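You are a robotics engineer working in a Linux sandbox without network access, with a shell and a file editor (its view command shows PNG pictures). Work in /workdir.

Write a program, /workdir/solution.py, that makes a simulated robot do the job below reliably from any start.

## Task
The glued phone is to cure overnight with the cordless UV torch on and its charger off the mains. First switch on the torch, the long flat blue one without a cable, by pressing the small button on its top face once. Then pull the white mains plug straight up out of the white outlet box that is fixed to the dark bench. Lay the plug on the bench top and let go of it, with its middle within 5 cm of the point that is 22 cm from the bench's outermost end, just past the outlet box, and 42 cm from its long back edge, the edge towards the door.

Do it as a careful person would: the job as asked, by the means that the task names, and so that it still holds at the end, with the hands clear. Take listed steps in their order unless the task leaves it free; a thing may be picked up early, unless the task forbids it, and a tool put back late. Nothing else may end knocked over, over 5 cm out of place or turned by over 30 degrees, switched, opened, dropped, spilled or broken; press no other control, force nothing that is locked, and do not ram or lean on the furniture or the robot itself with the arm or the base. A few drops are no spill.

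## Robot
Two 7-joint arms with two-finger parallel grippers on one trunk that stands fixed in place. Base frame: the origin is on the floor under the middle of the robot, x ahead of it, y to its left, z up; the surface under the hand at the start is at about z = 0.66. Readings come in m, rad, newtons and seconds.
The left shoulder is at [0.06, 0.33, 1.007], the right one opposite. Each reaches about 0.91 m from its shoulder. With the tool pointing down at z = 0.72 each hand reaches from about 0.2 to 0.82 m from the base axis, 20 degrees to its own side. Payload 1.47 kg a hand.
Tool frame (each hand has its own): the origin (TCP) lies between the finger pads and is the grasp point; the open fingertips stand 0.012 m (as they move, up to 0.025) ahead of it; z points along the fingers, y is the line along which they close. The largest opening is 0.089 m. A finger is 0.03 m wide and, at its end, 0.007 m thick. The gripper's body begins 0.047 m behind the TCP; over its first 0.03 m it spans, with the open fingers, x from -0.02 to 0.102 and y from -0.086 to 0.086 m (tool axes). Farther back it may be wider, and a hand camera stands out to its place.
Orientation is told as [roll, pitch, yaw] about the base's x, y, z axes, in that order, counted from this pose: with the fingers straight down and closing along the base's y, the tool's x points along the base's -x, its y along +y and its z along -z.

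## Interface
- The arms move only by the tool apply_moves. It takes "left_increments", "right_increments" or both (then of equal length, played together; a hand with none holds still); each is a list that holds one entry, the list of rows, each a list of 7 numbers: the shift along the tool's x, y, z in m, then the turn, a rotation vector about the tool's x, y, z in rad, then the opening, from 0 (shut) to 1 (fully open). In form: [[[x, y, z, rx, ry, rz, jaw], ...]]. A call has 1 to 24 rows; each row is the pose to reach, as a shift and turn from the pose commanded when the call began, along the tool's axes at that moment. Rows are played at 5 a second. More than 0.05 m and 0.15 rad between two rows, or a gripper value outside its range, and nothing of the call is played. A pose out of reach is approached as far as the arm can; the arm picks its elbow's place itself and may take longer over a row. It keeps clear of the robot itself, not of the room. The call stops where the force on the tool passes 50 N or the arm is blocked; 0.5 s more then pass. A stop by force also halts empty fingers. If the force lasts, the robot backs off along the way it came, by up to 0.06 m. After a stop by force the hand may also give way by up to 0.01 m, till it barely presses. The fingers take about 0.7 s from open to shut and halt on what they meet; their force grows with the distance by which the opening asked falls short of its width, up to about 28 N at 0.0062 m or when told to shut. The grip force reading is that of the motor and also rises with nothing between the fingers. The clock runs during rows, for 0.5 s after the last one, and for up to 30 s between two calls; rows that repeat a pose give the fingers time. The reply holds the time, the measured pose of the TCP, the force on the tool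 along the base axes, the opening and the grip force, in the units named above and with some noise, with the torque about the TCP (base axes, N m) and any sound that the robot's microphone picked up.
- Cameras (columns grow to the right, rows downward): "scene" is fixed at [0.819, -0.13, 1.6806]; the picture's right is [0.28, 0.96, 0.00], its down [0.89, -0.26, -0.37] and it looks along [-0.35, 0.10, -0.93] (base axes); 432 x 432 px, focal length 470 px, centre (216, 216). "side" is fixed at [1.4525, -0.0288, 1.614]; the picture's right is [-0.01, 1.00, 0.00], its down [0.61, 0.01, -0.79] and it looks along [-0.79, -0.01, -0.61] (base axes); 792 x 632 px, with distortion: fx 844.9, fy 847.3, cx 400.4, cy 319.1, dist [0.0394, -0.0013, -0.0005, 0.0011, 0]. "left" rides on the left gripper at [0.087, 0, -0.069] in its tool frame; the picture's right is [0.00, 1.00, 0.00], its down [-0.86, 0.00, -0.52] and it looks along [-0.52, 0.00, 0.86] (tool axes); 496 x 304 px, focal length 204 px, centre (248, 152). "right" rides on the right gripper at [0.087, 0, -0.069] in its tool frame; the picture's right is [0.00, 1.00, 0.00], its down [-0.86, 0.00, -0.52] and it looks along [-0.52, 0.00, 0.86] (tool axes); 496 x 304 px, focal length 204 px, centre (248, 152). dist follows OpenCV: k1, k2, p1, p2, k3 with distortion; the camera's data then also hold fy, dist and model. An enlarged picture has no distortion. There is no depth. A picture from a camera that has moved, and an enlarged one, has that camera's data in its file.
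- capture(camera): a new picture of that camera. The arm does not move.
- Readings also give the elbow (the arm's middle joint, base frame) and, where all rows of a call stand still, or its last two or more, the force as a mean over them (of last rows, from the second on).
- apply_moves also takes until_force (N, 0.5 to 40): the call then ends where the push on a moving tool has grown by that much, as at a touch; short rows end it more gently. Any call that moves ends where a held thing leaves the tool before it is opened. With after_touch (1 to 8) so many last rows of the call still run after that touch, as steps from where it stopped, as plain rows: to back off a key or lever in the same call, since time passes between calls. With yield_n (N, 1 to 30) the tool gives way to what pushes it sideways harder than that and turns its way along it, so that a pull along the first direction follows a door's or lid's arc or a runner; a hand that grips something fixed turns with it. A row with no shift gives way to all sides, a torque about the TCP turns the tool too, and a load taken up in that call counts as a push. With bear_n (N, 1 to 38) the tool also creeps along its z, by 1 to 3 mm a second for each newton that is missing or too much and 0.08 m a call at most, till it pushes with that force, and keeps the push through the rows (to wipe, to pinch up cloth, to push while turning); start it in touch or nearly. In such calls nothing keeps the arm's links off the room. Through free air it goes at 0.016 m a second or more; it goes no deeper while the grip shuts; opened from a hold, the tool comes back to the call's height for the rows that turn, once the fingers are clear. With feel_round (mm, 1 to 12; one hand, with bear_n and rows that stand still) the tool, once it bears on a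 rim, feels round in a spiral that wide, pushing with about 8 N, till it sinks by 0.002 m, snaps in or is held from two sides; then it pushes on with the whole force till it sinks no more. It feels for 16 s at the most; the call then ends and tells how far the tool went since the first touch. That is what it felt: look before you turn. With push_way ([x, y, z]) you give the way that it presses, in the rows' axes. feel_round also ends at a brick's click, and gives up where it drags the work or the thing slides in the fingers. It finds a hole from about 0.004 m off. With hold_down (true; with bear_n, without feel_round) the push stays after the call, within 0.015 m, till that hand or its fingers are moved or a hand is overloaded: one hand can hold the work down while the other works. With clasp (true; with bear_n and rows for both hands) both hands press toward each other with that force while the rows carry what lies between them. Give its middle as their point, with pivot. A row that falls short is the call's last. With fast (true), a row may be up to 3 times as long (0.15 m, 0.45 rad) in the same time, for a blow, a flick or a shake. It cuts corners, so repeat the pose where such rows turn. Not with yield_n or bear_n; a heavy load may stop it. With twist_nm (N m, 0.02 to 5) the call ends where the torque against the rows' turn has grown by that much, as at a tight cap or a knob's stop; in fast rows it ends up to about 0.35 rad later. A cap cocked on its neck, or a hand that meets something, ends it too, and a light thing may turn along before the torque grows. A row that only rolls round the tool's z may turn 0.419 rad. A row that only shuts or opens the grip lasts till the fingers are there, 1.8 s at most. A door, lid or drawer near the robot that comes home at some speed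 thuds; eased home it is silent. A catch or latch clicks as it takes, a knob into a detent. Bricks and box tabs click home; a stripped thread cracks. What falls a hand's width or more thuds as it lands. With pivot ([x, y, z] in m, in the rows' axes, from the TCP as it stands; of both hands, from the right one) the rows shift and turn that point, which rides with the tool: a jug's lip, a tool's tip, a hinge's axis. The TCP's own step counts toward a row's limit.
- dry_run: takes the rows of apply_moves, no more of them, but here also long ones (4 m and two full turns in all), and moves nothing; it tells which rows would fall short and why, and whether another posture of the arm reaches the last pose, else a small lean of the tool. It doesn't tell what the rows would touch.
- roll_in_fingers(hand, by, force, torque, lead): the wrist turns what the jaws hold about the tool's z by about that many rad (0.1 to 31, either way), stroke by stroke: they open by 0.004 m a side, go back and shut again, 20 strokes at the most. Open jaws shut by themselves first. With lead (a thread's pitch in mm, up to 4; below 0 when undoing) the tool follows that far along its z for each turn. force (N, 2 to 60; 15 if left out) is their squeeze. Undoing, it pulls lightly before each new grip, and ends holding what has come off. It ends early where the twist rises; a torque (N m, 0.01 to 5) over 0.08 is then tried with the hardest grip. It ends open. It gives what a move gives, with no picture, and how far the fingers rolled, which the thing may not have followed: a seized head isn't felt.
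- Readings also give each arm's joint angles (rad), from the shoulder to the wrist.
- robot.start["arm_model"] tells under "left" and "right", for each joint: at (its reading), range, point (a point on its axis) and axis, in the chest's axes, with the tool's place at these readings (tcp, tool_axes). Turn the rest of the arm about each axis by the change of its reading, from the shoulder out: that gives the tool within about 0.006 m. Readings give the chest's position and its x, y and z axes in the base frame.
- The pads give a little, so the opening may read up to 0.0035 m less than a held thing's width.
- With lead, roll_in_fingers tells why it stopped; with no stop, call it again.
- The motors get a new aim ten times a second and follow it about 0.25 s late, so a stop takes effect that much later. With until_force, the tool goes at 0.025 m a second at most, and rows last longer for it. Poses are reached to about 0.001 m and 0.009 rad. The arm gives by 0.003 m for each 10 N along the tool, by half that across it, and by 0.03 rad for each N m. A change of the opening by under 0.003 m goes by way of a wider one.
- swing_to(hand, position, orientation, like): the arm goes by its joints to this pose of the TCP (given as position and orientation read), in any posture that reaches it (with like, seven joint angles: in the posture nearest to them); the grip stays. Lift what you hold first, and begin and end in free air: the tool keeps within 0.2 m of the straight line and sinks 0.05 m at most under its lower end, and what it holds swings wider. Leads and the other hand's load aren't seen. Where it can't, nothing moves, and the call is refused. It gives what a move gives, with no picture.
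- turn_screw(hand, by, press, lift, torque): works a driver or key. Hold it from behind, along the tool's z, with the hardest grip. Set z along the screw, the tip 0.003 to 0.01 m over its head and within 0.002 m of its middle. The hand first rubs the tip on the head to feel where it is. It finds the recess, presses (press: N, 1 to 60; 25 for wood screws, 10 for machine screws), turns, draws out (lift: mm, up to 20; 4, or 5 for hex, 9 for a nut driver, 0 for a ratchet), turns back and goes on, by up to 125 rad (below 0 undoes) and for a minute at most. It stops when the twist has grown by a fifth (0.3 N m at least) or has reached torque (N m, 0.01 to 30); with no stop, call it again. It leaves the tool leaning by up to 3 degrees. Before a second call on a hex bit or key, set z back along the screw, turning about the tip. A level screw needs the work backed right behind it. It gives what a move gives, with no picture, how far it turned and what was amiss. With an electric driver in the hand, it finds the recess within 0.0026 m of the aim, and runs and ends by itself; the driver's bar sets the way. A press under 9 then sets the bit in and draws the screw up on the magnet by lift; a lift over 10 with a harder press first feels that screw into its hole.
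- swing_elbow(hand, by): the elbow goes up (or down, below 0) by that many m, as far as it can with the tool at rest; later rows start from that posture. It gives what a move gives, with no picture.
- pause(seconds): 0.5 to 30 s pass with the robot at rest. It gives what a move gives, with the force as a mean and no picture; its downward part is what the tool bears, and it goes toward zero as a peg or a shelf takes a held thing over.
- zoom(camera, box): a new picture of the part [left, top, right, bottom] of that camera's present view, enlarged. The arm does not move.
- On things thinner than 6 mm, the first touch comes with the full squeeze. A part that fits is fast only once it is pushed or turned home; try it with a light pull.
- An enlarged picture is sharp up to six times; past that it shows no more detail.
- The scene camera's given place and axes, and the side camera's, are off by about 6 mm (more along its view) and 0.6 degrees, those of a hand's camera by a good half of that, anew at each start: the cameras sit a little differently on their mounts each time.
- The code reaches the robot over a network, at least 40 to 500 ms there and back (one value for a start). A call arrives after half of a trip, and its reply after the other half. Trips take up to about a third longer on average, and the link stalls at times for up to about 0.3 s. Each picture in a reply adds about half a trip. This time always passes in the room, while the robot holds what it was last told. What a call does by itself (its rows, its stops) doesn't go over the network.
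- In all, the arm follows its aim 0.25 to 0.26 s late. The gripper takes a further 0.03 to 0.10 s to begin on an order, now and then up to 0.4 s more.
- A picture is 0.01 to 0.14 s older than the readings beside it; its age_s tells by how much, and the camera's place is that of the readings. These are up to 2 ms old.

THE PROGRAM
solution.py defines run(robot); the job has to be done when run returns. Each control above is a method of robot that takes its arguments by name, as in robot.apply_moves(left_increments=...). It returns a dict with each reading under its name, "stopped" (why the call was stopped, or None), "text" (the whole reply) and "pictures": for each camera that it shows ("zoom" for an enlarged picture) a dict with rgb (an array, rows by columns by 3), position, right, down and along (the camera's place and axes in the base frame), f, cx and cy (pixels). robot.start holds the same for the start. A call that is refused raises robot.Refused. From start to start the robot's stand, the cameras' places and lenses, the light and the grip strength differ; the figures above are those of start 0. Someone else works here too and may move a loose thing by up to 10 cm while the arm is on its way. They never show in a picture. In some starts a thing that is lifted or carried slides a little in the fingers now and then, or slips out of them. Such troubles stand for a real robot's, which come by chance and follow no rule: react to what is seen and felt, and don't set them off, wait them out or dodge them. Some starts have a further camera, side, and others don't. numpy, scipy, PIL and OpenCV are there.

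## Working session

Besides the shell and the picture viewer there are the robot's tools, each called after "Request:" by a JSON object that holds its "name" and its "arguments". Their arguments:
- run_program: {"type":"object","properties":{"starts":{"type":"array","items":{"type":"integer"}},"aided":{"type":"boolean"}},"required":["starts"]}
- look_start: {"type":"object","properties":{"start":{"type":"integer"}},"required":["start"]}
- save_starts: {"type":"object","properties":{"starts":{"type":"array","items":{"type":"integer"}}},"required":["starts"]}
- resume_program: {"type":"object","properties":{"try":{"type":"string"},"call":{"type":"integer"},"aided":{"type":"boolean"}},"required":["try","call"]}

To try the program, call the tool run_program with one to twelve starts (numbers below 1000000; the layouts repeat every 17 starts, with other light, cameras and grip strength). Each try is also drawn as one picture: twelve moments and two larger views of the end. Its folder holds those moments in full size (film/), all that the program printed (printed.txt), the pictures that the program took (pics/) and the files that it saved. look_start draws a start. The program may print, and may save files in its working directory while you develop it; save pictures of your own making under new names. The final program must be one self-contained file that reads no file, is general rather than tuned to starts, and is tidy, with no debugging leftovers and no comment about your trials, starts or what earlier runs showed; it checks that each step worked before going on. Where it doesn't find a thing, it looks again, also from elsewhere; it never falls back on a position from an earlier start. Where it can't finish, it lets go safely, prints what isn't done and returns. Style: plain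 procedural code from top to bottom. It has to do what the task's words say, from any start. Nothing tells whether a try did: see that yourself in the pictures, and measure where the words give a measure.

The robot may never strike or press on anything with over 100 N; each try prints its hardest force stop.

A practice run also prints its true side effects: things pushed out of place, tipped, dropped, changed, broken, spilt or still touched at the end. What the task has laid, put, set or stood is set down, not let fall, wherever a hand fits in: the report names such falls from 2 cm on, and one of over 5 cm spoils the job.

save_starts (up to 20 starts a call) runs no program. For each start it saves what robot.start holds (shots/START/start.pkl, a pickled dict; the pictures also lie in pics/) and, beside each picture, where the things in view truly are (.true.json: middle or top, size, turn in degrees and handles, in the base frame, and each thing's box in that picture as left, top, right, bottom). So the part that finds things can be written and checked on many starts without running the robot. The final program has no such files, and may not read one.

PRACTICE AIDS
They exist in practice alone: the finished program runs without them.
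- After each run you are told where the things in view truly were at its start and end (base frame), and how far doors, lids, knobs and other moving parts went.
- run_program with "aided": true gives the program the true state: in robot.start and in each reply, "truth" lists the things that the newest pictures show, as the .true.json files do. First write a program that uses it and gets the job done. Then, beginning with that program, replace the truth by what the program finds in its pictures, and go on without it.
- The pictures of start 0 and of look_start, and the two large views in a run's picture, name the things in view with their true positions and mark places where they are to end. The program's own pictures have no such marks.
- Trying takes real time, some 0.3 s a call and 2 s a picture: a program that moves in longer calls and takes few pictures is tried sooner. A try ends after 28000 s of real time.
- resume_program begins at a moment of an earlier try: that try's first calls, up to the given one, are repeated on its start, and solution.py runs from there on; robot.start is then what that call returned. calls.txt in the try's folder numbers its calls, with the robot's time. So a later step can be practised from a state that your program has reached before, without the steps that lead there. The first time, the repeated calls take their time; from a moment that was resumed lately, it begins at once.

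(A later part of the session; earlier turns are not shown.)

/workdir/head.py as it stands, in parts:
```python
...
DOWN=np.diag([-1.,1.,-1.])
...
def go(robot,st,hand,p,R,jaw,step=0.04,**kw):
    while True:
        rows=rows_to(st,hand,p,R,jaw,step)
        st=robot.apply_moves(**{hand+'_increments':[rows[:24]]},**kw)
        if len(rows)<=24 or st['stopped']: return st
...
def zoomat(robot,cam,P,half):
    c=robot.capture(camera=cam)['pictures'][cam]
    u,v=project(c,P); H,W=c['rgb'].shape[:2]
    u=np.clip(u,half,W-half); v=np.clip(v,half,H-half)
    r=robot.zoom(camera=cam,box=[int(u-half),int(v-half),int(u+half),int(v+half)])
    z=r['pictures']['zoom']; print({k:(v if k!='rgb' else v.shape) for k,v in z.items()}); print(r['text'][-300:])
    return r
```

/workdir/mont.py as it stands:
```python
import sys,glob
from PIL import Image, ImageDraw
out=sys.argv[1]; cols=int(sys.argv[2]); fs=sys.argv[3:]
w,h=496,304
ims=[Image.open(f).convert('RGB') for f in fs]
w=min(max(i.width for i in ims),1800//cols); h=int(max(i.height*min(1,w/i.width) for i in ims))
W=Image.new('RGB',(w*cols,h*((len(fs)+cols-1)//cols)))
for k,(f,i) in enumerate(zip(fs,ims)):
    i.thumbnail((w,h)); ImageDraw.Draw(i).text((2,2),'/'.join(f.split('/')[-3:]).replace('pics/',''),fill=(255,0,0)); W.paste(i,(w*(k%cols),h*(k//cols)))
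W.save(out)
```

Request:
{"name": "run_program", "arguments": {"starts": [0], "aided": true}}

```text
start 0: the program ran to its end; ended at 41 s after 49 calls; force stops 0; side effects: charger plug is still touched; picture: runs/005_start0/film.png
truly, at the start (base frame, m): uv torch button middle [0.52, 0.173, 0.786], slid to -0.0 (shut 0.0, open 0.002); charger plug middle [0.755, -0.2, 0.802], turned -90.0 degrees; charger cord middle [0.646, -0.067, 0.78]; glue tube middle [0.392, 0.088, 0.775], turned -93.0 degrees; steel spudger middle [0.498, 0.091, 0.804], turned 121.0 degrees; glue cap middle [0.334, 0.091, 0.767], turned -93.0 degrees; round opening pick middle [0.445, 0.2, 0.77], turned -90.0 degrees; black usb-c plug middle [0.411, 0.112, 0.763], turned -86.0 degrees; dirty usb cable middle [0.454, 0.233, 0.771]; red backing film middle [0.465, 0.21, 0.77], turned -90.0 degrees; black usb plug middle [0.496, -0.259, 0.667], turned -160.0 degrees; blue bit holder middle [0.446, 0.111, 0.763], turned -71.0 degrees; gold usb plug middle [0.476, 0.083, 0.78], turned -85.0 degrees; soldering iron middle [0.367, 0.313, 0.776], turned -23.0 degrees; gold usb-c plug middle [0.388, 0.053, 0.763], turned -96.0 degrees; cream usb plug middle [0.478, 0.061, 0.78], turned -85.0 degrees
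truly, at the end (base frame, m): uv torch button middle [0.52, 0.172, 0.786], slid to -0.0 (shut 0.0, open 0.002); charger plug middle [0.755, -0.2, 0.861], turned -90.0 degrees; dead board middle [0.78, -0.07, 0.761], turned -84.0 degrees; charger cord middle [0.647, -0.067, 0.815]; donor board middle [0.78, 0.0, 0.761], turned -87.0 degrees; dirty usb cable middle [0.454, 0.233, 0.771]; red backing film middle [0.465, 0.21, 0.77], turned -90.0 degrees; steel spudger middle [0.498, 0.091, 0.804], turned 121.0 degrees; round opening pick middle [0.445, 0.2, 0.77], turned -90.0 degrees; brown usb-c plug middle [0.495, 0.182, 0.769], turned -76.0 degrees; white usb-a plug middle [0.699, 0.038, 0.764], turned -117.0 degrees; uv curing torch middle [0.535, 0.159, 0.776], turned -79.0 degrees; flux tin middle [0.553, 0.304, 0.786], turned -90.0 degrees; rubber band middle [0.604, 0.19, 0.791], turned -102.0 degrees; smartphone middle [0.607, 0.205, 0.791], turned -100.0 degrees; contact eraser middle [0.566, 0.273, 0.773], turned -90.0 degrees
truly, parts that move: uv torch button slides from 0 (shut) to 2 (open) mm: -0 at the start, -0 to 1.5 on the way, -0 at the end
, None, -90.0, 0), ('uv curing torch', [0.535, 0.159, 0.776], None, -79.0, 0)]
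pull 34.6 [0.7562, -0.2003, 0.8499] [-0.002, -0.002, -0.002] F [0.2, 0.2, -0.2] [-0.02, -0.02, 0.0] 0.036 28.3 None ["right joints allow a turn about the tool's z of: [5.934, -0.349]"] [('uv torch button', [0.52, 0.172, 0.786], -0.0, None, None), ('charger plug', [0.756, -0.2, 0.826], None, -90.0, 0), ('uv curing torch', [0.535, 0.159, 0.776], None, -79.0, 0)]
pull 36.0 [0.7562, -0.2005, 0.8542] [-0.002, -0.002, -0.002] F [-0.4, 0.3, -0.1] [0.01, -0.01, -0.01] 0.036 27.7 None ["right joints allow a turn about the tool's z of: [5.934, -0.349]"] [('uv torch button', [0.52, 0.172, 0.786], -0.0, None, None), ('charger plug', [0.756, -0.2, 0.83], None, -90.0, 0), ('uv curing torch', [0.535, 0.159, 0.776], None, -79.0, 0)]
pull 37.3 [0.7554, -0.2, 0.8584] [-0.002, -0.002, -0.002] F [-0.2, -0.7, -1.2] [-0.02, 0.02, 0.03] 0.036 28.1 None ["right joints allow a turn about the tool's z of: [5.934, -0.349]"] [('uv torch button', [0.52, 0.172, 0.786], -0.0, None, None), ('charger plug', [0.755, -0.2, 0.834], None, -90.0, 0), ('uv curing torch', [0.535, 0.159, 0.776], None, -79.0, 0)]
pull 38.7 [0.7556, -0.2001, 0.8623] [-0.002, -0.002, -0.002] F [0.2, 0.3, -0.8] [0.01, 0.02, 0.0] 0.036 28.0 None ["right joints allow a turn about the tool's z of: [5.934, -0.349]"] [('uv torch button', [0.52, 0.172, 0.786], -0.0, None, None), ('charger plug', [0.755, -0.2, 0.838], None, -90.0, 0), ('uv curing torch', [0.535, 0.159, 0.776], None, -79.0, 0)]
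pull 40.0 [0.7556, -0.2, 0.8662] [-0.002, -0.002, -0.002] F [-0.5, 1.4, 0.4] [0.04, 0.0, -0.03] 0.036 27.7 None ["right joints allow a turn about the tool's z of: [5.934, -0.349]"] [('uv torch button', [0.52, 0.172, 0.786], -0.0, None, None), ('charger plug', [0.755, -0.2, 0.842], None, -90.0, 0), ('uv curing torch', [0.535, 0.159, 0.776], None, -79.0, 0)]
{'position': array([ 1.4525, -0.0288,  1.614 ]), 'right': array([-0.0149,  0.9999,  0.    ]), 'down': array([ 0.6075,  0.009 , -0.7942]), 'along': array([-0.7942, -0.0118, -0.6076]), 'f': 3837.0, 'cx': 1000.7, 'cy': -357.0, 'age_s': 0.105, 'rgb': (632, 792, 3)}
4.54 times; it has an f, cx and cy of its own
{'position': array([ 0.6683, -0.1997,  0.9546]), 'right': array([ 0.003 ,  1.    , -0.0012]), 'down': array([ 0.8549, -0.0019,  0.5188]), 'along': array([ 0.5188, -0.0025, -0.8549]), 'f': 442.5, 'cx': 248.0, 'cy': 82.5, 'age_s': 0.046, 'rgb': (304, 496, 3)}
2.17 times; it has an f, cx and cy of its own
```

```bash
cd /workdir; grep -E '^(above|touch|push|up|at plug|grip|pull)' runs/005_start0/printed.txt | sed 's/joints allow a turn about the tool.s z of//' | cut -c1-400; python3 mont.py pics/m.png 3 runs/005_start0/pics/*zoom.png
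```

```text
above 3.2 [0.5142, 0.1677, 0.8302] [-0.002, 0.0, 0.185] F [0.3, 0.3, 0.7] [-0.02, 0.01, 0.01] 0.0 22.9 None ["left : [0.349, -6.283]"] [('uv torch button', [0.52, 0.173, 0.786], -0.0, None, None), ('charger plug', [0.755, -0.2, 0.802], None, -90.0, 0), ('uv curing torch', [0.535, 0.16, 0.776], None, -79.0, 0)]
touch 8.7 [0.5135, 0.168, 0.8117] [-0.002, -0.002, 0.185] F [0.1, 0.2, 1.5] [0.0, -0.02, -0.02] 0.0 22.5 stopped in row 22 (left hand): the force on the tool changed by as much as was asked; the commanded pose now lies on the row's line, as far along as the tool got ["left : [0.349, -6.283]", 'heard: click', "stopped in row 22 (left hand): the force on the tool changed by as much as was asked; the
push 10.3 [0.5135, 0.168, 0.8112] [-0.002, -0.002, 0.185] F [0.1, -0.1, 2.3] [0.03, -0.03, 0.0] 0.0 22.5 None ["left : [0.349, -6.283]"] [('uv torch button', [0.52, 0.173, 0.785], 0.001, None, None), ('charger plug', [0.755, -0.2, 0.802], None, -90.0, 0), ('uv curing torch', [0.535, 0.16, 0.776], None, -79.0, 0)]
push 11.6 [0.5134, 0.168, 0.8109] [-0.002, -0.002, 0.185] F [-0.9, -0.3, 3.2] [0.0, 0.01, 0.01] 0.0 22.5 None ["left : [0.349, -6.283]"] [('uv torch button', [0.52, 0.173, 0.785], 0.0013, None, None), ('charger plug', [0.755, -0.2, 0.802], None, -90.0, 0), ('uv curing torch', [0.535, 0.16, 0.776], None, -79.0, 0)]
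push 13.0 [0.5134, 0.1673, 0.8106] [-0.002, -0.002, 0.185] F [-1.0, -0.3, 2.6] [0.02, -0.02, -0.01] 0.0 22.1 None ["left : [0.349, -6.283]"] [('uv torch button', [0.52, 0.172, 0.785], 0.0015, None, None), ('charger plug', [0.755, -0.2, 0.802], None, -90.0, 0), ('uv curing torch', [0.535, 0.159, 0.776], None, -79.0, 0)]
push 14.3 [0.5134, 0.1673, 0.8105] [-0.002, -0.002, 0.185] F [-1.1, 1.0, 4.3] [0.04, -0.01, -0.01] 0.0 22.3 None ["left : [0.349, -6.283]"] [('uv torch button', [0.52, 0.172, 0.785], 0.0015, None, None), ('charger plug', [0.755, -0.2, 0.802], None, -90.0, 0), ('uv curing torch', [0.535, 0.159, 0.776], None, -79.0, 0)]
push 15.7 [0.5135, 0.1672, 0.8105] [-0.002, -0.002, 0.185] F [-1.5, -0.2, 4.9] [0.04, 0.02, -0.02] 0.0 22.4 None ["left : [0.349, -6.283]"] [('uv torch button', [0.52, 0.172, 0.785], 0.0015, None, None), ('charger plug', [0.755, -0.2, 0.802], None, -90.0, 0), ('uv curing torch', [0.535, 0.159, 0.776], None, -79.0, 0)]
push 17.1 [0.5136, 0.1672, 0.8104] [-0.002, -0.002, 0.185] F [-2.8, 1.1, 7.5] [0.05, 0.05, 0.02] 0.0 21.7 None ["left : [0.349, -6.283]"] [('uv torch button', [0.52, 0.172, 0.785], 0.0015, None, None), ('charger plug', [0.755, -0.2, 0.802], None, -90.0, 0), ('uv curing torch', [0.535, 0.159, 0.776], None, -79.0, 0)]
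up 18.6 [0.5126, 0.1707, 0.9029] [0.0, -0.001, 0.19] F [0.2, 1.1, -0.2] [-0.01, 0.0, 0.0] 0.0885 0.0 None ["left : [0.349, -6.283]"] [('uv torch button', [0.52, 0.172, 0.786], -0.0, None, None), ('charger plug', [0.755, -0.2, 0.802], None, -90.0, 0), ('uv curing torch', [0.535, 0.159, 0.776], None, -79.0, 0)]
at plug 23.9 [0.7552, -0.2002, 0.8259] [-0.002, 0.0, -0.002] F [0.8, 0.0, 1.0] [0.01, -0.02, -0.02] 0.0709 0.2 None ["right : [5.934, -0.349]"] [('uv torch button', [0.52, 0.172, 0.786], -0.0, None, None), ('charger plug', [0.755, -0.2, 0.802], None, -90.0, 0), ('uv curing torch', [0.535, 0.159, 0.776], None, -79.0, 0)]
grip 25.8 [0.7551, -0.2, 0.8261] [-0.002, -0.002, -0.002] F [0.3, -0.6, -0.2] [0.04, -0.02, 0.01] 0.036 28.1 None ["right : [5.934, -0.349]"] [('uv torch button', [0.52, 0.172, 0.786], -0.0, None, None), ('charger plug', [0.755, -0.2, 0.802], None, -90.0, 0), ('uv curing torch', [0.535, 0.159, 0.776], None, -79.0, 0)]
pull 27.7 [0.7553, -0.2, 0.8261] [-0.002, 0.004, -0.002] F [-2.9, 0.5, -8.7] [-0.02, 0.05, 0.0] 0.036 27.9 None ["right : [5.934, -0.349]"] [('uv torch button', [0.52, 0.172, 0.786], -0.0, None, None), ('charger plug', [0.755, -0.2, 0.802], None, -90.0, 0), ('uv curing torch', [0.535, 0.159, 0.776], None, -79.0, 0)]
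pull 29.1 [0.7552, -0.2, 0.8263] [-0.002, 0.002, -0.002] F [1.6, 1.0, -16.2] [0.0, -0.06, 0.0] 0.036 27.2 None ["right : [5.934, -0.349]"] [('uv torch button', [0.52, 0.172, 0.786], -0.0, None, None), ('charger plug', [0.755, -0.2, 0.802], None, -90.0, 0), ('uv curing torch', [0.535, 0.159, 0.776], None, -79.0, 0)]
pull 30.4 [0.756, -0.1999, 0.8436] [0.001, -0.005, -0.004] F [-1.8, -0.2, 0.2] [-0.02, 0.11, 0.02] 0.036 28.2 None ["right : [5.934, -0.349]", 'heard: pop'] [('uv torch button', [0.52, 0.172, 0.786], -0.0, None, None), ('charger plug', [0.756, -0.2, 0.819], None, -90.0, 0), ('uv curing torch', [0.535, 0.159, 0.776], None, -79.0, 0)]
pull 31.9 [0.7554, -0.2, 0.8404] [-0.002, 0.002, -0.002] F [-1.3, 0.1, -0.5] [0.02, 0.07, 0.03] 0.036 27.5 None ["right : [5.934, -0.349]"] [('uv torch button', [0.52, 0.172, 0.786], -0.0, None, None), ('charger plug', [0.755, -0.2, 0.816], None, -90.0, 0), ('uv curing torch', [0.535, 0.159, 0.776], None, -79.0, 0)]
pull 33.3 [0.756, -0.2, 0.8455] [-0.002, -0.002, -0.002] F [0.3, 0.2, -0.1] [0.02, -0.03, 0.01] 0.036 27.6 None ["right : [5.934, -0.349]"] [('uv torch button', [0.52, 0.172, 0.786], -0.0, None, None), ('charger plug', [0.756, -0.2, 0.821], None, -90.0, 0), ('uv curing torch', [0.535, 0.159, 0.776], None, -79.0, 0)]
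pull 34.6 [0.7562, -0.2003, 0.8499] [-0.002, -0.002, -0.002] F [0.2, 0.2, -0.2] [-0.02, -0.02, 0.0] 0.036 28.3 None ["right : [5.934, -0.349]"] [('uv torch button', [0.52, 0.172, 0.786], -0.0, None, None), ('charger plug', [0.756, -0.2, 0.826], None, -90.0, 0), ('uv curing torch', [0.535, 0.159, 0.776], None, -79.0, 0)]
pull 36.0 [0.7562, -0.2005, 0.8542] [-0.002, -0.002, -0.002] F [-0.4, 0.3, -0.1] [0.01, -0.01, -0.01] 0.036 27.7 None ["right : [5.934, -0.349]"] [('uv torch button', [0.52, 0.172, 0.786], -0.0, None, None), ('charger plug', [0.756, -0.2, 0.83], None, -90.0, 0), ('uv curing torch', [0.535, 0.159, 0.776], None, -79.0, 0)]
pull 37.3 [0.7554, -0.2, 0.8584] [-0.002, -0.002, -0.002] F [-0.2, -0.7, -1.2] [-0.02, 0.02, 0.03] 0.036 28.1 None ["right : [5.934, -0.349]"] [('uv torch button', [0.52, 0.172, 0.786], -0.0, None, None), ('charger plug', [0.755, -0.2, 0.834], None, -90.0, 0), ('uv curing torch', [0.535, 0.159, 0.776], None, -79.0, 0)]
pull 38.7 [0.7556, -0.2001, 0.8623] [-0.002, -0.002, -0.002] F [0.2, 0.3, -0.8] [0.01, 0.02, 0.0] 0.036 28.0 None ["right : [5.934, -0.349]"] [('uv torch button', [0.52, 0.172, 0.786], -0.0, None, None), ('charger plug', [0.755, -0.2, 0.838], None, -90.0, 0), ('uv curing torch', [0.535, 0.159, 0.776], None, -79.0, 0)]
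pull 40.0 [0.7556, -0.2, 0.8662] [-0.002, -0.002, -0.002] F [-0.5, 1.4, 0.4] [0.04, 0.0, -0.03] 0.036 27.7 None ["right : [5.934, -0.349]"] [('uv torch button', [0.52, 0.172, 0.786], -0.0, None, None), ('charger plug', [0.755, -0.2, 0.842], None, -90.0, 0), ('uv curing torch', [0.535, 0.159, 0.776], None, -79.0, 0)]
```

View /workdir/pics/m.png

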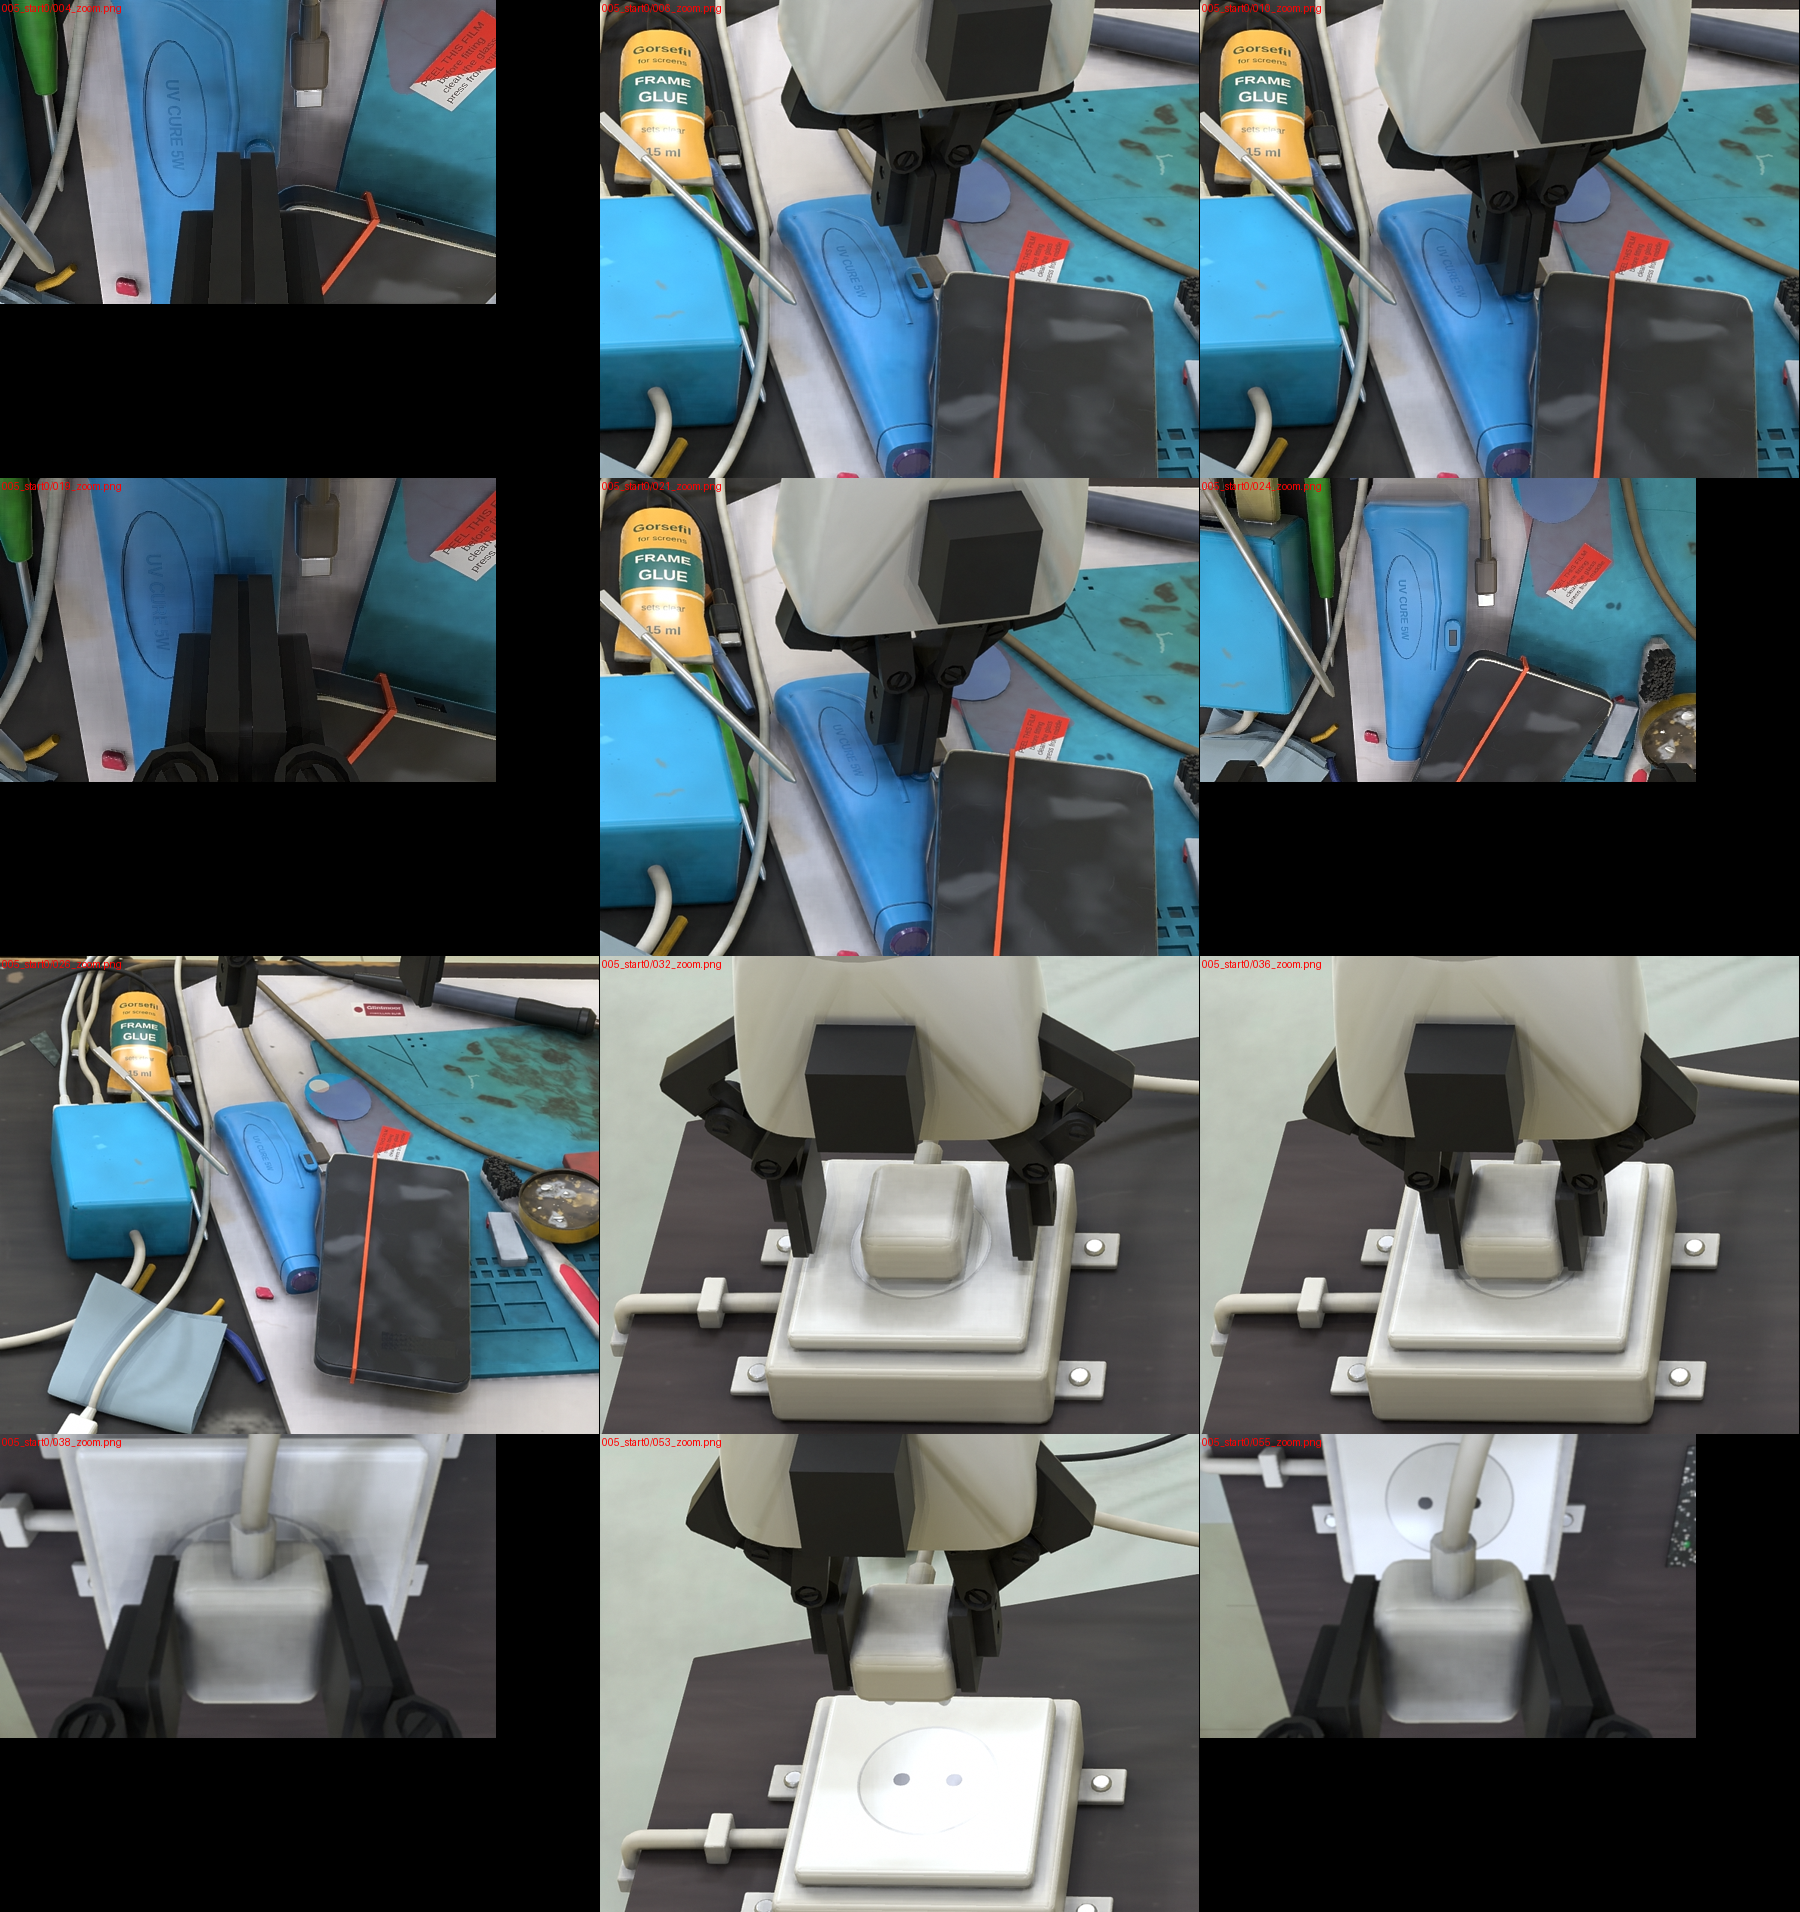

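```bash
cd /workdir; cat >> head.py <<'E'
def show(tag,st,h):
    print(tag,st['time'],st[h+'_position'],st[h+'_orientation'],'F',st[h+'_force'],st[h+'_ft_torque'],st[h+'_grip_width'],st[h+'_grasp_force'],st['stopped'] and st['stopped'][:60],[l for l in st['text'].split('\n') if l.startswith(('heard'))], [(t['name'][-6:],t['centre'],t.get('now'),t.get('yaw'),t.get('tilt')) for t in st.get('truth',[]) if t['name'] in('charger plug',)])
E
cat head.py > solution.py; cat >> solution.py <<'E'
def run(robot):
    st=robot.start
    print(list(st))
    tg=np.array([0.69,-0.09,0.76])
    st=go(robot,st,'right',tg+[0,0,0.125],DOWN,0,step=0.015)
    show('over',st,'right')
    zoomat(robot,'side',tg+[0,0,0.02],150)
    st=go(robot,st,'right',tg+[0,0,0.06],DOWN,0,step=0.015)
    show('low',st,'right')
    st=robot.apply_moves(right_increments=[[[0,0,0.0015*k,0,0,0,0] for k in range(1,25)]],until_force=2)
    show('touch',st,'right')
    zoomat(robot,'side',tg+[0,0,0.02],150)
    st=robot.apply_moves(right_increments=[[[0,0,0,0,0,0,j] for j in np.linspace(0.4,0.7,10)]])
    show('open',st,'right')
    zoomat(robot,'side',tg+[0,0,0.02],100)
    st=go(robot,st,'right',tg+[0,0,0.16],DOWN,0.7,step=0.015)
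    st=robot.pause(seconds=3)
    show('up',st,'right')
    zoomat(robot,'side',tg+[0,0,0.02],100)
    zoomat(robot,'right',tg+[0,0,0.02],70)
    st=zoomat(robot,'scene',tg+[0,0,0.02],100)
    st=robot.pause(seconds=20)
    st=zoomat(robot,'side',[0.59,0.165,0.78],30)
    st=zoomat(robot,'side',[0.52,0.17,0.78],30)
    st=zoomat(robot,'scene',[0.56,0.17,0.78],40)
E
```

```text
(no output)
```

Request:
{"name": "resume_program", "arguments": {"try": "005_start0", "call": 49, "aided": true}}

```text
start 0: the program ran to its end; ended at 79 s after 25 calls; force stops 0; side effects: none; picture: runs/006_start0/film.png
truly, at the start (base frame, m): uv torch button middle [0.52, 0.173, 0.786], slid to -0.0 (shut 0.0, open 0.002); charger plug middle [0.755, -0.2, 0.802], turned -90.0 degrees; charger cord middle [0.646, -0.067, 0.78]; glue tube middle [0.392, 0.088, 0.775], turned -93.0 degrees; steel spudger middle [0.498, 0.091, 0.804], turned 121.0 degrees; glue cap middle [0.334, 0.091, 0.767], turned -93.0 degrees; round opening pick middle [0.445, 0.2, 0.77], turned -90.0 degrees; black usb-c plug middle [0.411, 0.112, 0.763], turned -86.0 degrees; dirty usb cable middle [0.454, 0.233, 0.771]; red backing film middle [0.465, 0.21, 0.77], turned -90.0 degrees; black usb plug middle [0.496, -0.259, 0.667], turned -160.0 degrees; blue bit holder middle [0.446, 0.111, 0.763], turned -71.0 degrees; gold usb plug middle [0.476, 0.083, 0.78], turned -85.0 degrees; soldering iron middle [0.367, 0.313, 0.776], turned -23.0 degrees; gold usb-c plug middle [0.388, 0.053, 0.763], turned -96.0 degrees; cream usb plug middle [0.478, 0.061, 0.78], turned -85.0 degrees
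truly, at the end (base frame, m): uv torch button middle [0.518, 0.178, 0.786], slid to -0.0 (shut 0.0, open 0.002); charger plug middle [0.67, -0.094, 0.781], turned -50.0 degrees; charger cord middle [0.594, -0.052, 0.778]; dead board middle [0.78, -0.07, 0.761], turned -84.0 degrees; white usb-a plug middle [0.699, 0.038, 0.764], turned -117.0 degrees; donor board middle [0.78, 0.0, 0.761], turned -87.0 degrees; cleaning rag middle [0.648, 0.074, 0.764]; wire offcut middle [0.593, 0.076, 0.762], turned -90.0 degrees; usb charger middle [0.531, 0.068, 0.781], turned -85.0 degrees; dirty usb cable middle [0.454, 0.233, 0.771]; red backing film middle [0.465, 0.21, 0.77], turned -90.0 degrees; steel spudger middle [0.498, 0.091, 0.804], turned 121.0 degrees; round opening pick middle [0.445, 0.2, 0.77], turned -90.0 degrees; wire offcut middle [0.644, 0.125, 0.764], turned -153.0 degrees; wire offcut middle [0.611, 0.112, 0.762], turned -90.0 degrees; brown usb-c plug middle [0.494, 0.186, 0.769], turned -73.0 degrees
truly, parts that move: uv torch button slides from 0 (shut) to 2 (open) mm: -0 at the start, -0 to 1.5 on the way, -0 at the end
an f, cx and cy of its own
open 51.8 [0.6901, -0.0888, 0.8055] [0.0, 0.002, 0.003] F [0.4, -0.2, -0.1] [0.01, 0.01, 0.0] 0.0625 0.1 None [] [('r plug', [0.67, -0.094, 0.781], None, -50.0, 14)]
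{'position': array([ 1.4525, -0.0288,  1.614 ]), 'right': array([-0.0149,  0.9999,  0.    ]), 'down': array([ 0.6075,  0.009 , -0.7942]), 'along': array([-0.7942, -0.0118, -0.6076]), 'f': 2687.9, 'cx': 518.1, 'cy': -158.3, 'age_s': 0.097, 'rgb': (632, 792, 3)}
3.18 times; it has an f, cx and cy of its own
up 57.7 [0.6902, -0.0901, 0.9199] [0.002, 0.0, 0.002] F [0.5, 0.5, 0.5] [-0.03, 0.02, -0.01] 0.0625 0.0 None [] [('r plug', [0.67, -0.094, 0.781], None, -50.0, 14)]
{'position': array([ 1.4525, -0.0288,  1.614 ]), 'right': array([-0.0149,  0.9999,  0.    ]), 'down': array([ 0.6075,  0.009 , -0.7942]), 'along': array([-0.7942, -0.0118, -0.6076]), 'f': 2687.9, 'cx': 518.1, 'cy': -158.3, 'age_s': 0.05, 'rgb': (632, 792, 3)}
3.18 times; it has an f, cx and cy of its own
{'position': array([ 0.6034, -0.0906,  0.9891]), 'right': array([-0.0025,  1.    ,  0.0021]), 'down': array([0.8557, 0.001 , 0.5176]), 'along': array([ 0.5176,  0.0032, -0.8557]), 'f': 442.5, 'cx': 250.2, 'cy': 221.5, 'age_s': 0.038, 'rgb': (304, 496, 3)}
2.17 times; it has an f, cx and cy of its own
{'position': array([ 0.819 , -0.13  ,  1.6806]), 'right': array([0.2807, 0.9598, 0.    ]), 'down': array([ 0.893 , -0.2611, -0.3666]), 'along': array([-0.3518,  0.1029, -0.9304]), 'f': 1014.5, 'cx': 213.8, 'cy': -17.3, 'age_s': 0.079, 'rgb': (432, 432, 3)}
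2.16 times; it has an f, cx and cy of its own
{'position': array([ 1.4525, -0.0288,  1.614 ]), 'right': array([-0.0149,  0.9999,  0.    ]), 'down': array([ 0.6075,  0.009 , -0.7942]), 'along': array([-0.7942, -0.0118, -0.6076]), 'f': 8939.3, 'cx': -1151.6, 'cy': -725.6, 'age_s': 0.085, 'rgb': (632, 792, 3)}
10.58 times; it has an f, cx and cy of its own
{'position': array([ 1.4525, -0.0288,  1.614 ]), 'right': array([-0.0149,  0.9999,  0.    ]), 'down': array([ 0.6075,  0.009 , -0.7942]), 'along': array([-0.7942, -0.0118, -0.6076]), 'f': 8939.3, 'cx': -1120.4, 'cy': -378.6, 'age_s': 0.115, 'rgb': (632, 792, 3)}
10.58 times; it has an f, cx and cy of its own
{'position': array([ 0.819 , -0.13  ,  1.6806]), 'right': array([0.2807, 0.9598, 0.    ]), 'down': array([ 0.893 , -0.2611, -0.3666]), 'along': array([-0.3518,  0.1029, -0.9304]), 'f': 2536.3, 'cx': -351.0, 'cy': 162.0, 'age_s': 0.097, 'rgb': (432, 432, 3)}
5.40 times; it has an f, cx and cy of its own
```

```bash
cd /workdir; grep -E '^(over|low|touch|open|up)' runs/006_start0/printed.txt | cut -c1-400; python3 mont.py pics/m.png 3 runs/006_start0/pics/*zoom.png; ls runs/006_start0/pics/
```

```text
over 43.8 [0.6888, -0.091, 0.8855] [-0.004, 0.0, 0.0] F [0.3, -1.0, -1.1] [-0.03, 0.06, 0.04] 0.0361 28.3 None [] [('r plug', [0.688, -0.091, 0.861], None, -90.0, 0)]
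low 45.6 [0.6905, -0.0883, 0.8195] [0.002, 0.0, 0.005] F [-0.1, -0.4, -0.1] [-0.01, 0.06, 0.08] 0.0361 27.3 None [] [('r plug', [0.69, -0.088, 0.795], None, -90.0, 0)]
touch 48.6 [0.6903, -0.0887, 0.8058] [0.002, 0.0, 0.005] F [0.4, -0.7, -0.2] [0.0, 0.03, 0.05] 0.0361 28.3 stopped in row 12 (right hand): the force on the tool change [] [('r plug', [0.69, -0.088, 0.782], None, -90.0, 0)]
open 51.8 [0.6901, -0.0888, 0.8055] [0.0, 0.002, 0.003] F [0.4, -0.2, -0.1] [0.01, 0.01, 0.0] 0.0625 0.1 None [] [('r plug', [0.67, -0.094, 0.781], None, -50.0, 14)]
up 57.7 [0.6902, -0.0901, 0.9199] [0.002, 0.0, 0.002] F [0.5, 0.5, 0.5] [-0.03, 0.02, -0.01] 0.0625 0.0 None [] [('r plug', [0.67, -0.094, 0.781], None, -50.0, 14)]
056_zoom.json
056_zoom.png
059_side.json
059_side.png
060_zoom.json
060_zoom.png
063_side.json
063_side.png
064_zoom.json
064_zoom.png
067_side.json
067_side.png
068_zoom.json
068_zoom.png
072_side.json
072_side.png
073_zoom.json
073_zoom.png
074_right.json
074_right.png
075_zoom.json
075_zoom.png
076_scene.json
076_scene.png
077_zoom.json
077_zoom.png
080_side.json
080_side.png
081_zoom.json
081_zoom.png
082_side.json
082_side.png
083_zoom.json
083_zoom.png
084_scene.json
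084_scene.png
085_zoom.json
085_zoom.png
```

View /workdir/pics/m.png

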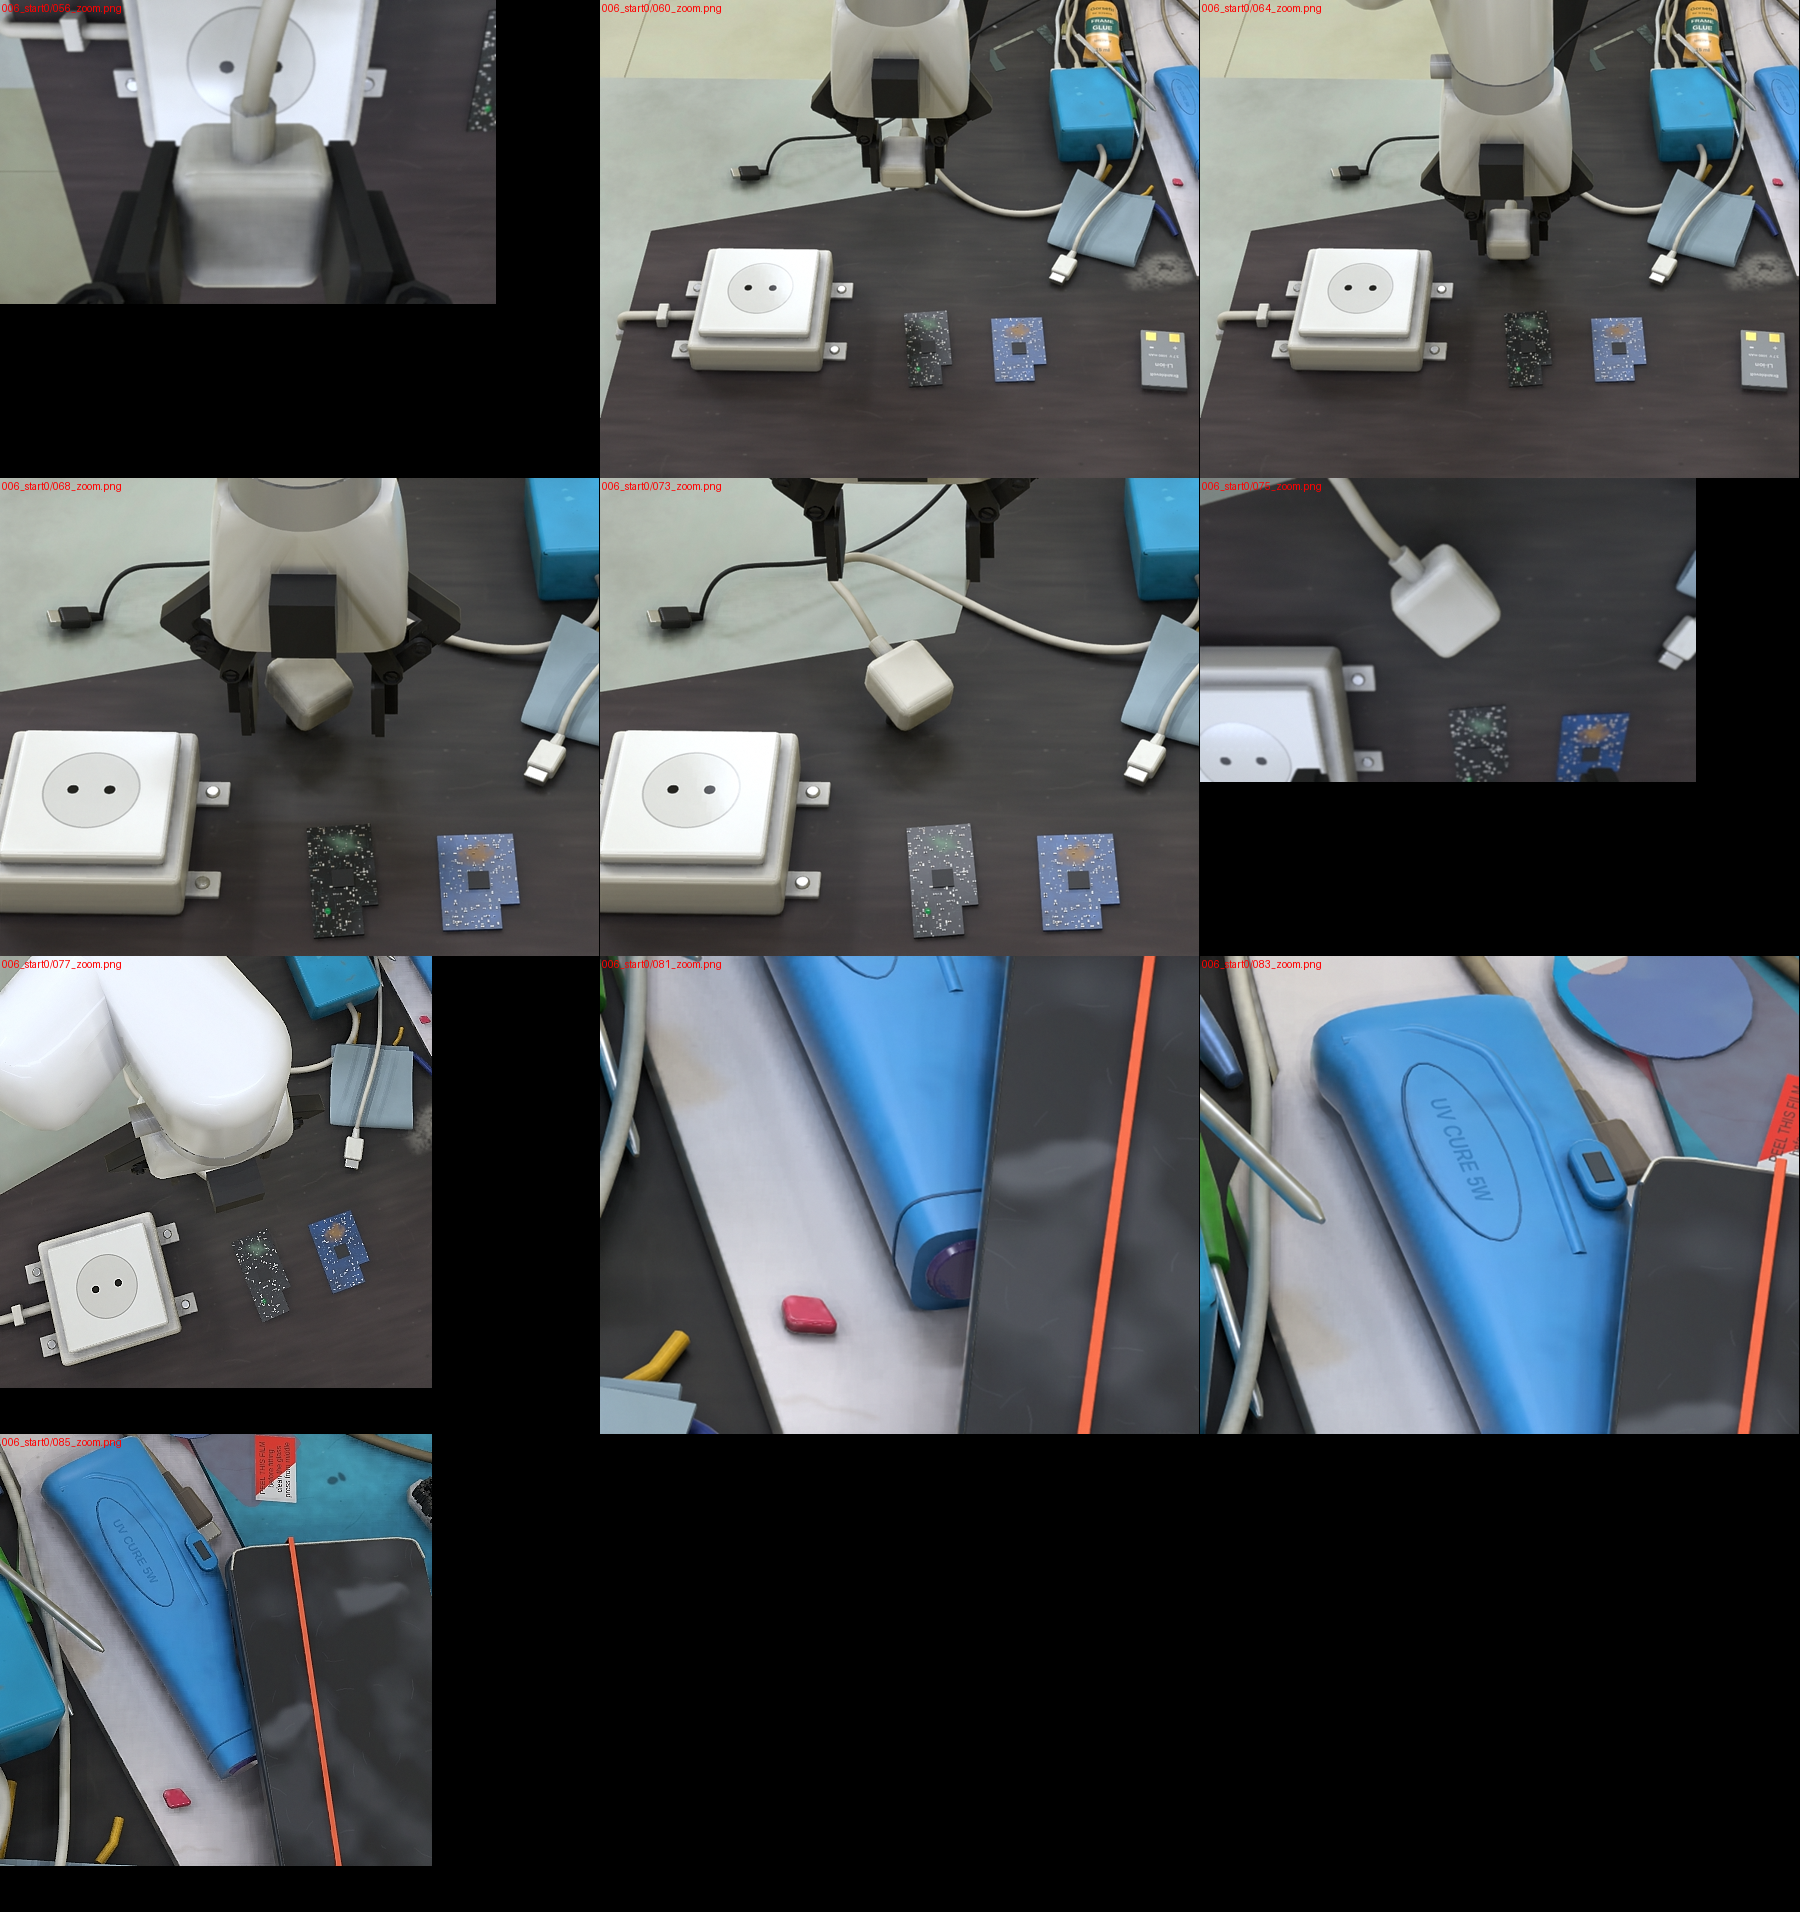

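View /workdir/runs/006_start0/film.png

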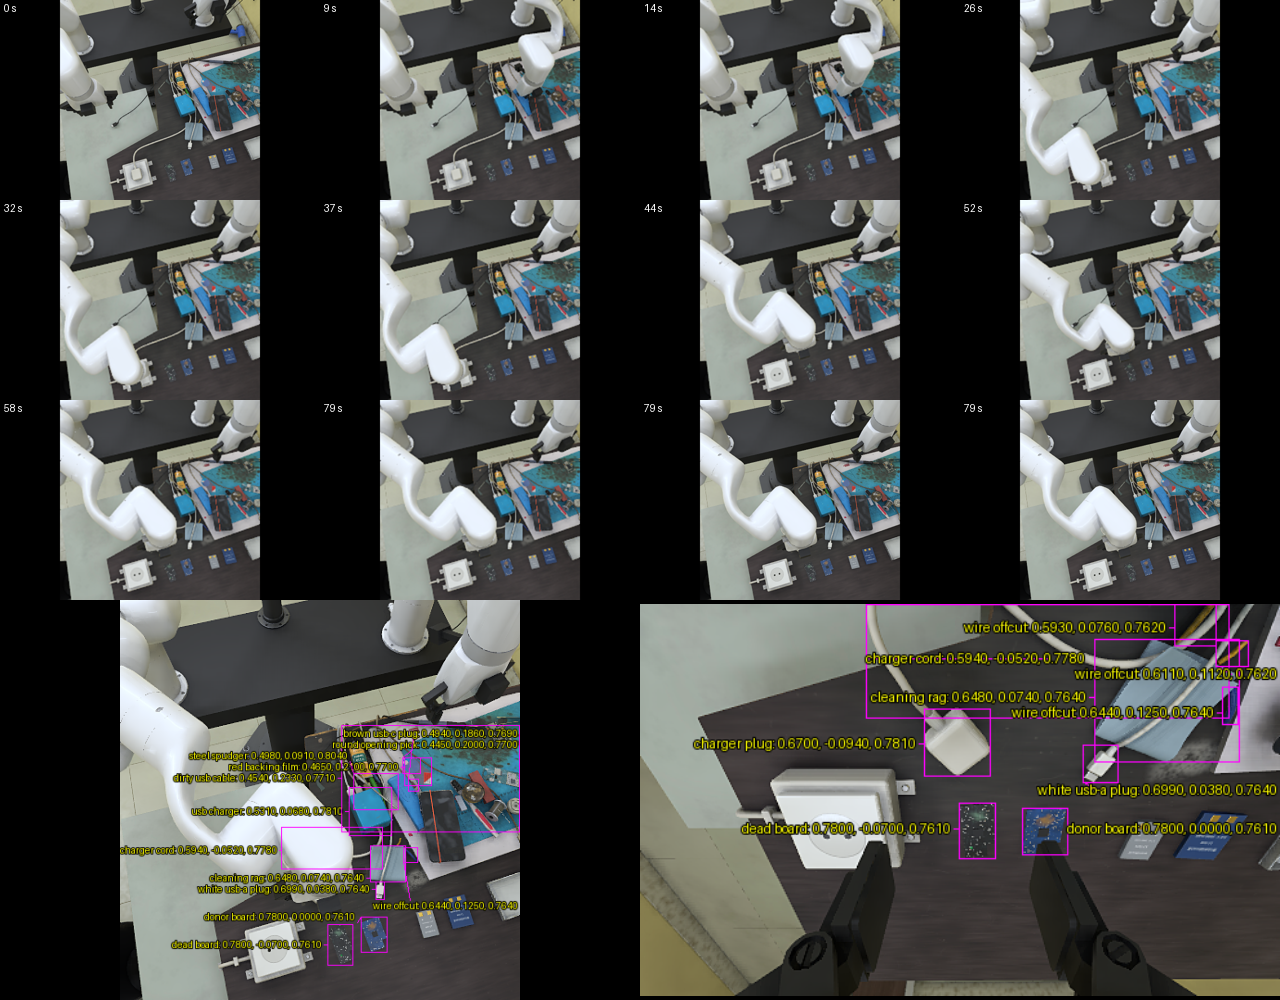

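```bash
cd /workdir; ls runs/005_start0/pics | grep side.png; python3 -c "
from util import *
fs=['005_start0/pics/000_side.png']+['005_start0/pics/%03d_side.png'%k for k in (25,52)]+['006_start0/pics/%03d_side.png'%k for k in (59,63,67,72,80,82)]
import os
ims=[]
for f in fs:
    if os.path.exists('runs/'+f):
        i=cv2.resize(np.array(Image.open('runs/'+f).convert('RGB'))[340:480,490:630],None,fx=3,fy=3,interpolation=cv2.INTER_CUBIC); cv2.putText(i,f[:3]+f[-13:],(2,14),0,.5,(255,0,0),1)
        cv2.line(i,(189,0),(189,420),(255,255,0),1); ims.append(i)
while len(ims)%4: ims.append(ims[0]*0)
Image.fromarray(np.vstack([np.hstack(ims[k:k+4]) for k in range(0,len(ims),4)])).save('pics/o.png')
"; cat runs/006_start0/calls.txt | tail -28
```

```text
000_side.png
005_side.png
009_side.png
020_side.png
025_side.png
031_side.png
035_side.png
052_side.png
47 41.2 s zoom
48 41.3 s capture
49 41.4 s zoom
50 43.8 s apply_moves
51 43.9 s capture
52 44.0 s zoom
53 45.6 s apply_moves
54 48.6 s apply_moves
55 48.6 s capture
56 48.7 s zoom
57 51.8 s apply_moves
58 51.8 s capture
59 51.9 s zoom
60 54.1 s apply_moves
61 57.7 s pause
62 57.7 s capture
63 57.8 s zoom
64 57.9 s capture
65 58.0 s zoom
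66 58.1 s capture
67 58.2 s zoom
68 78.8 s pause
69 78.8 s capture
70 79.0 s zoom
71 79.1 s capture
72 79.2 s zoom
73 79.3 s capture
74 79.4 s zoom
```

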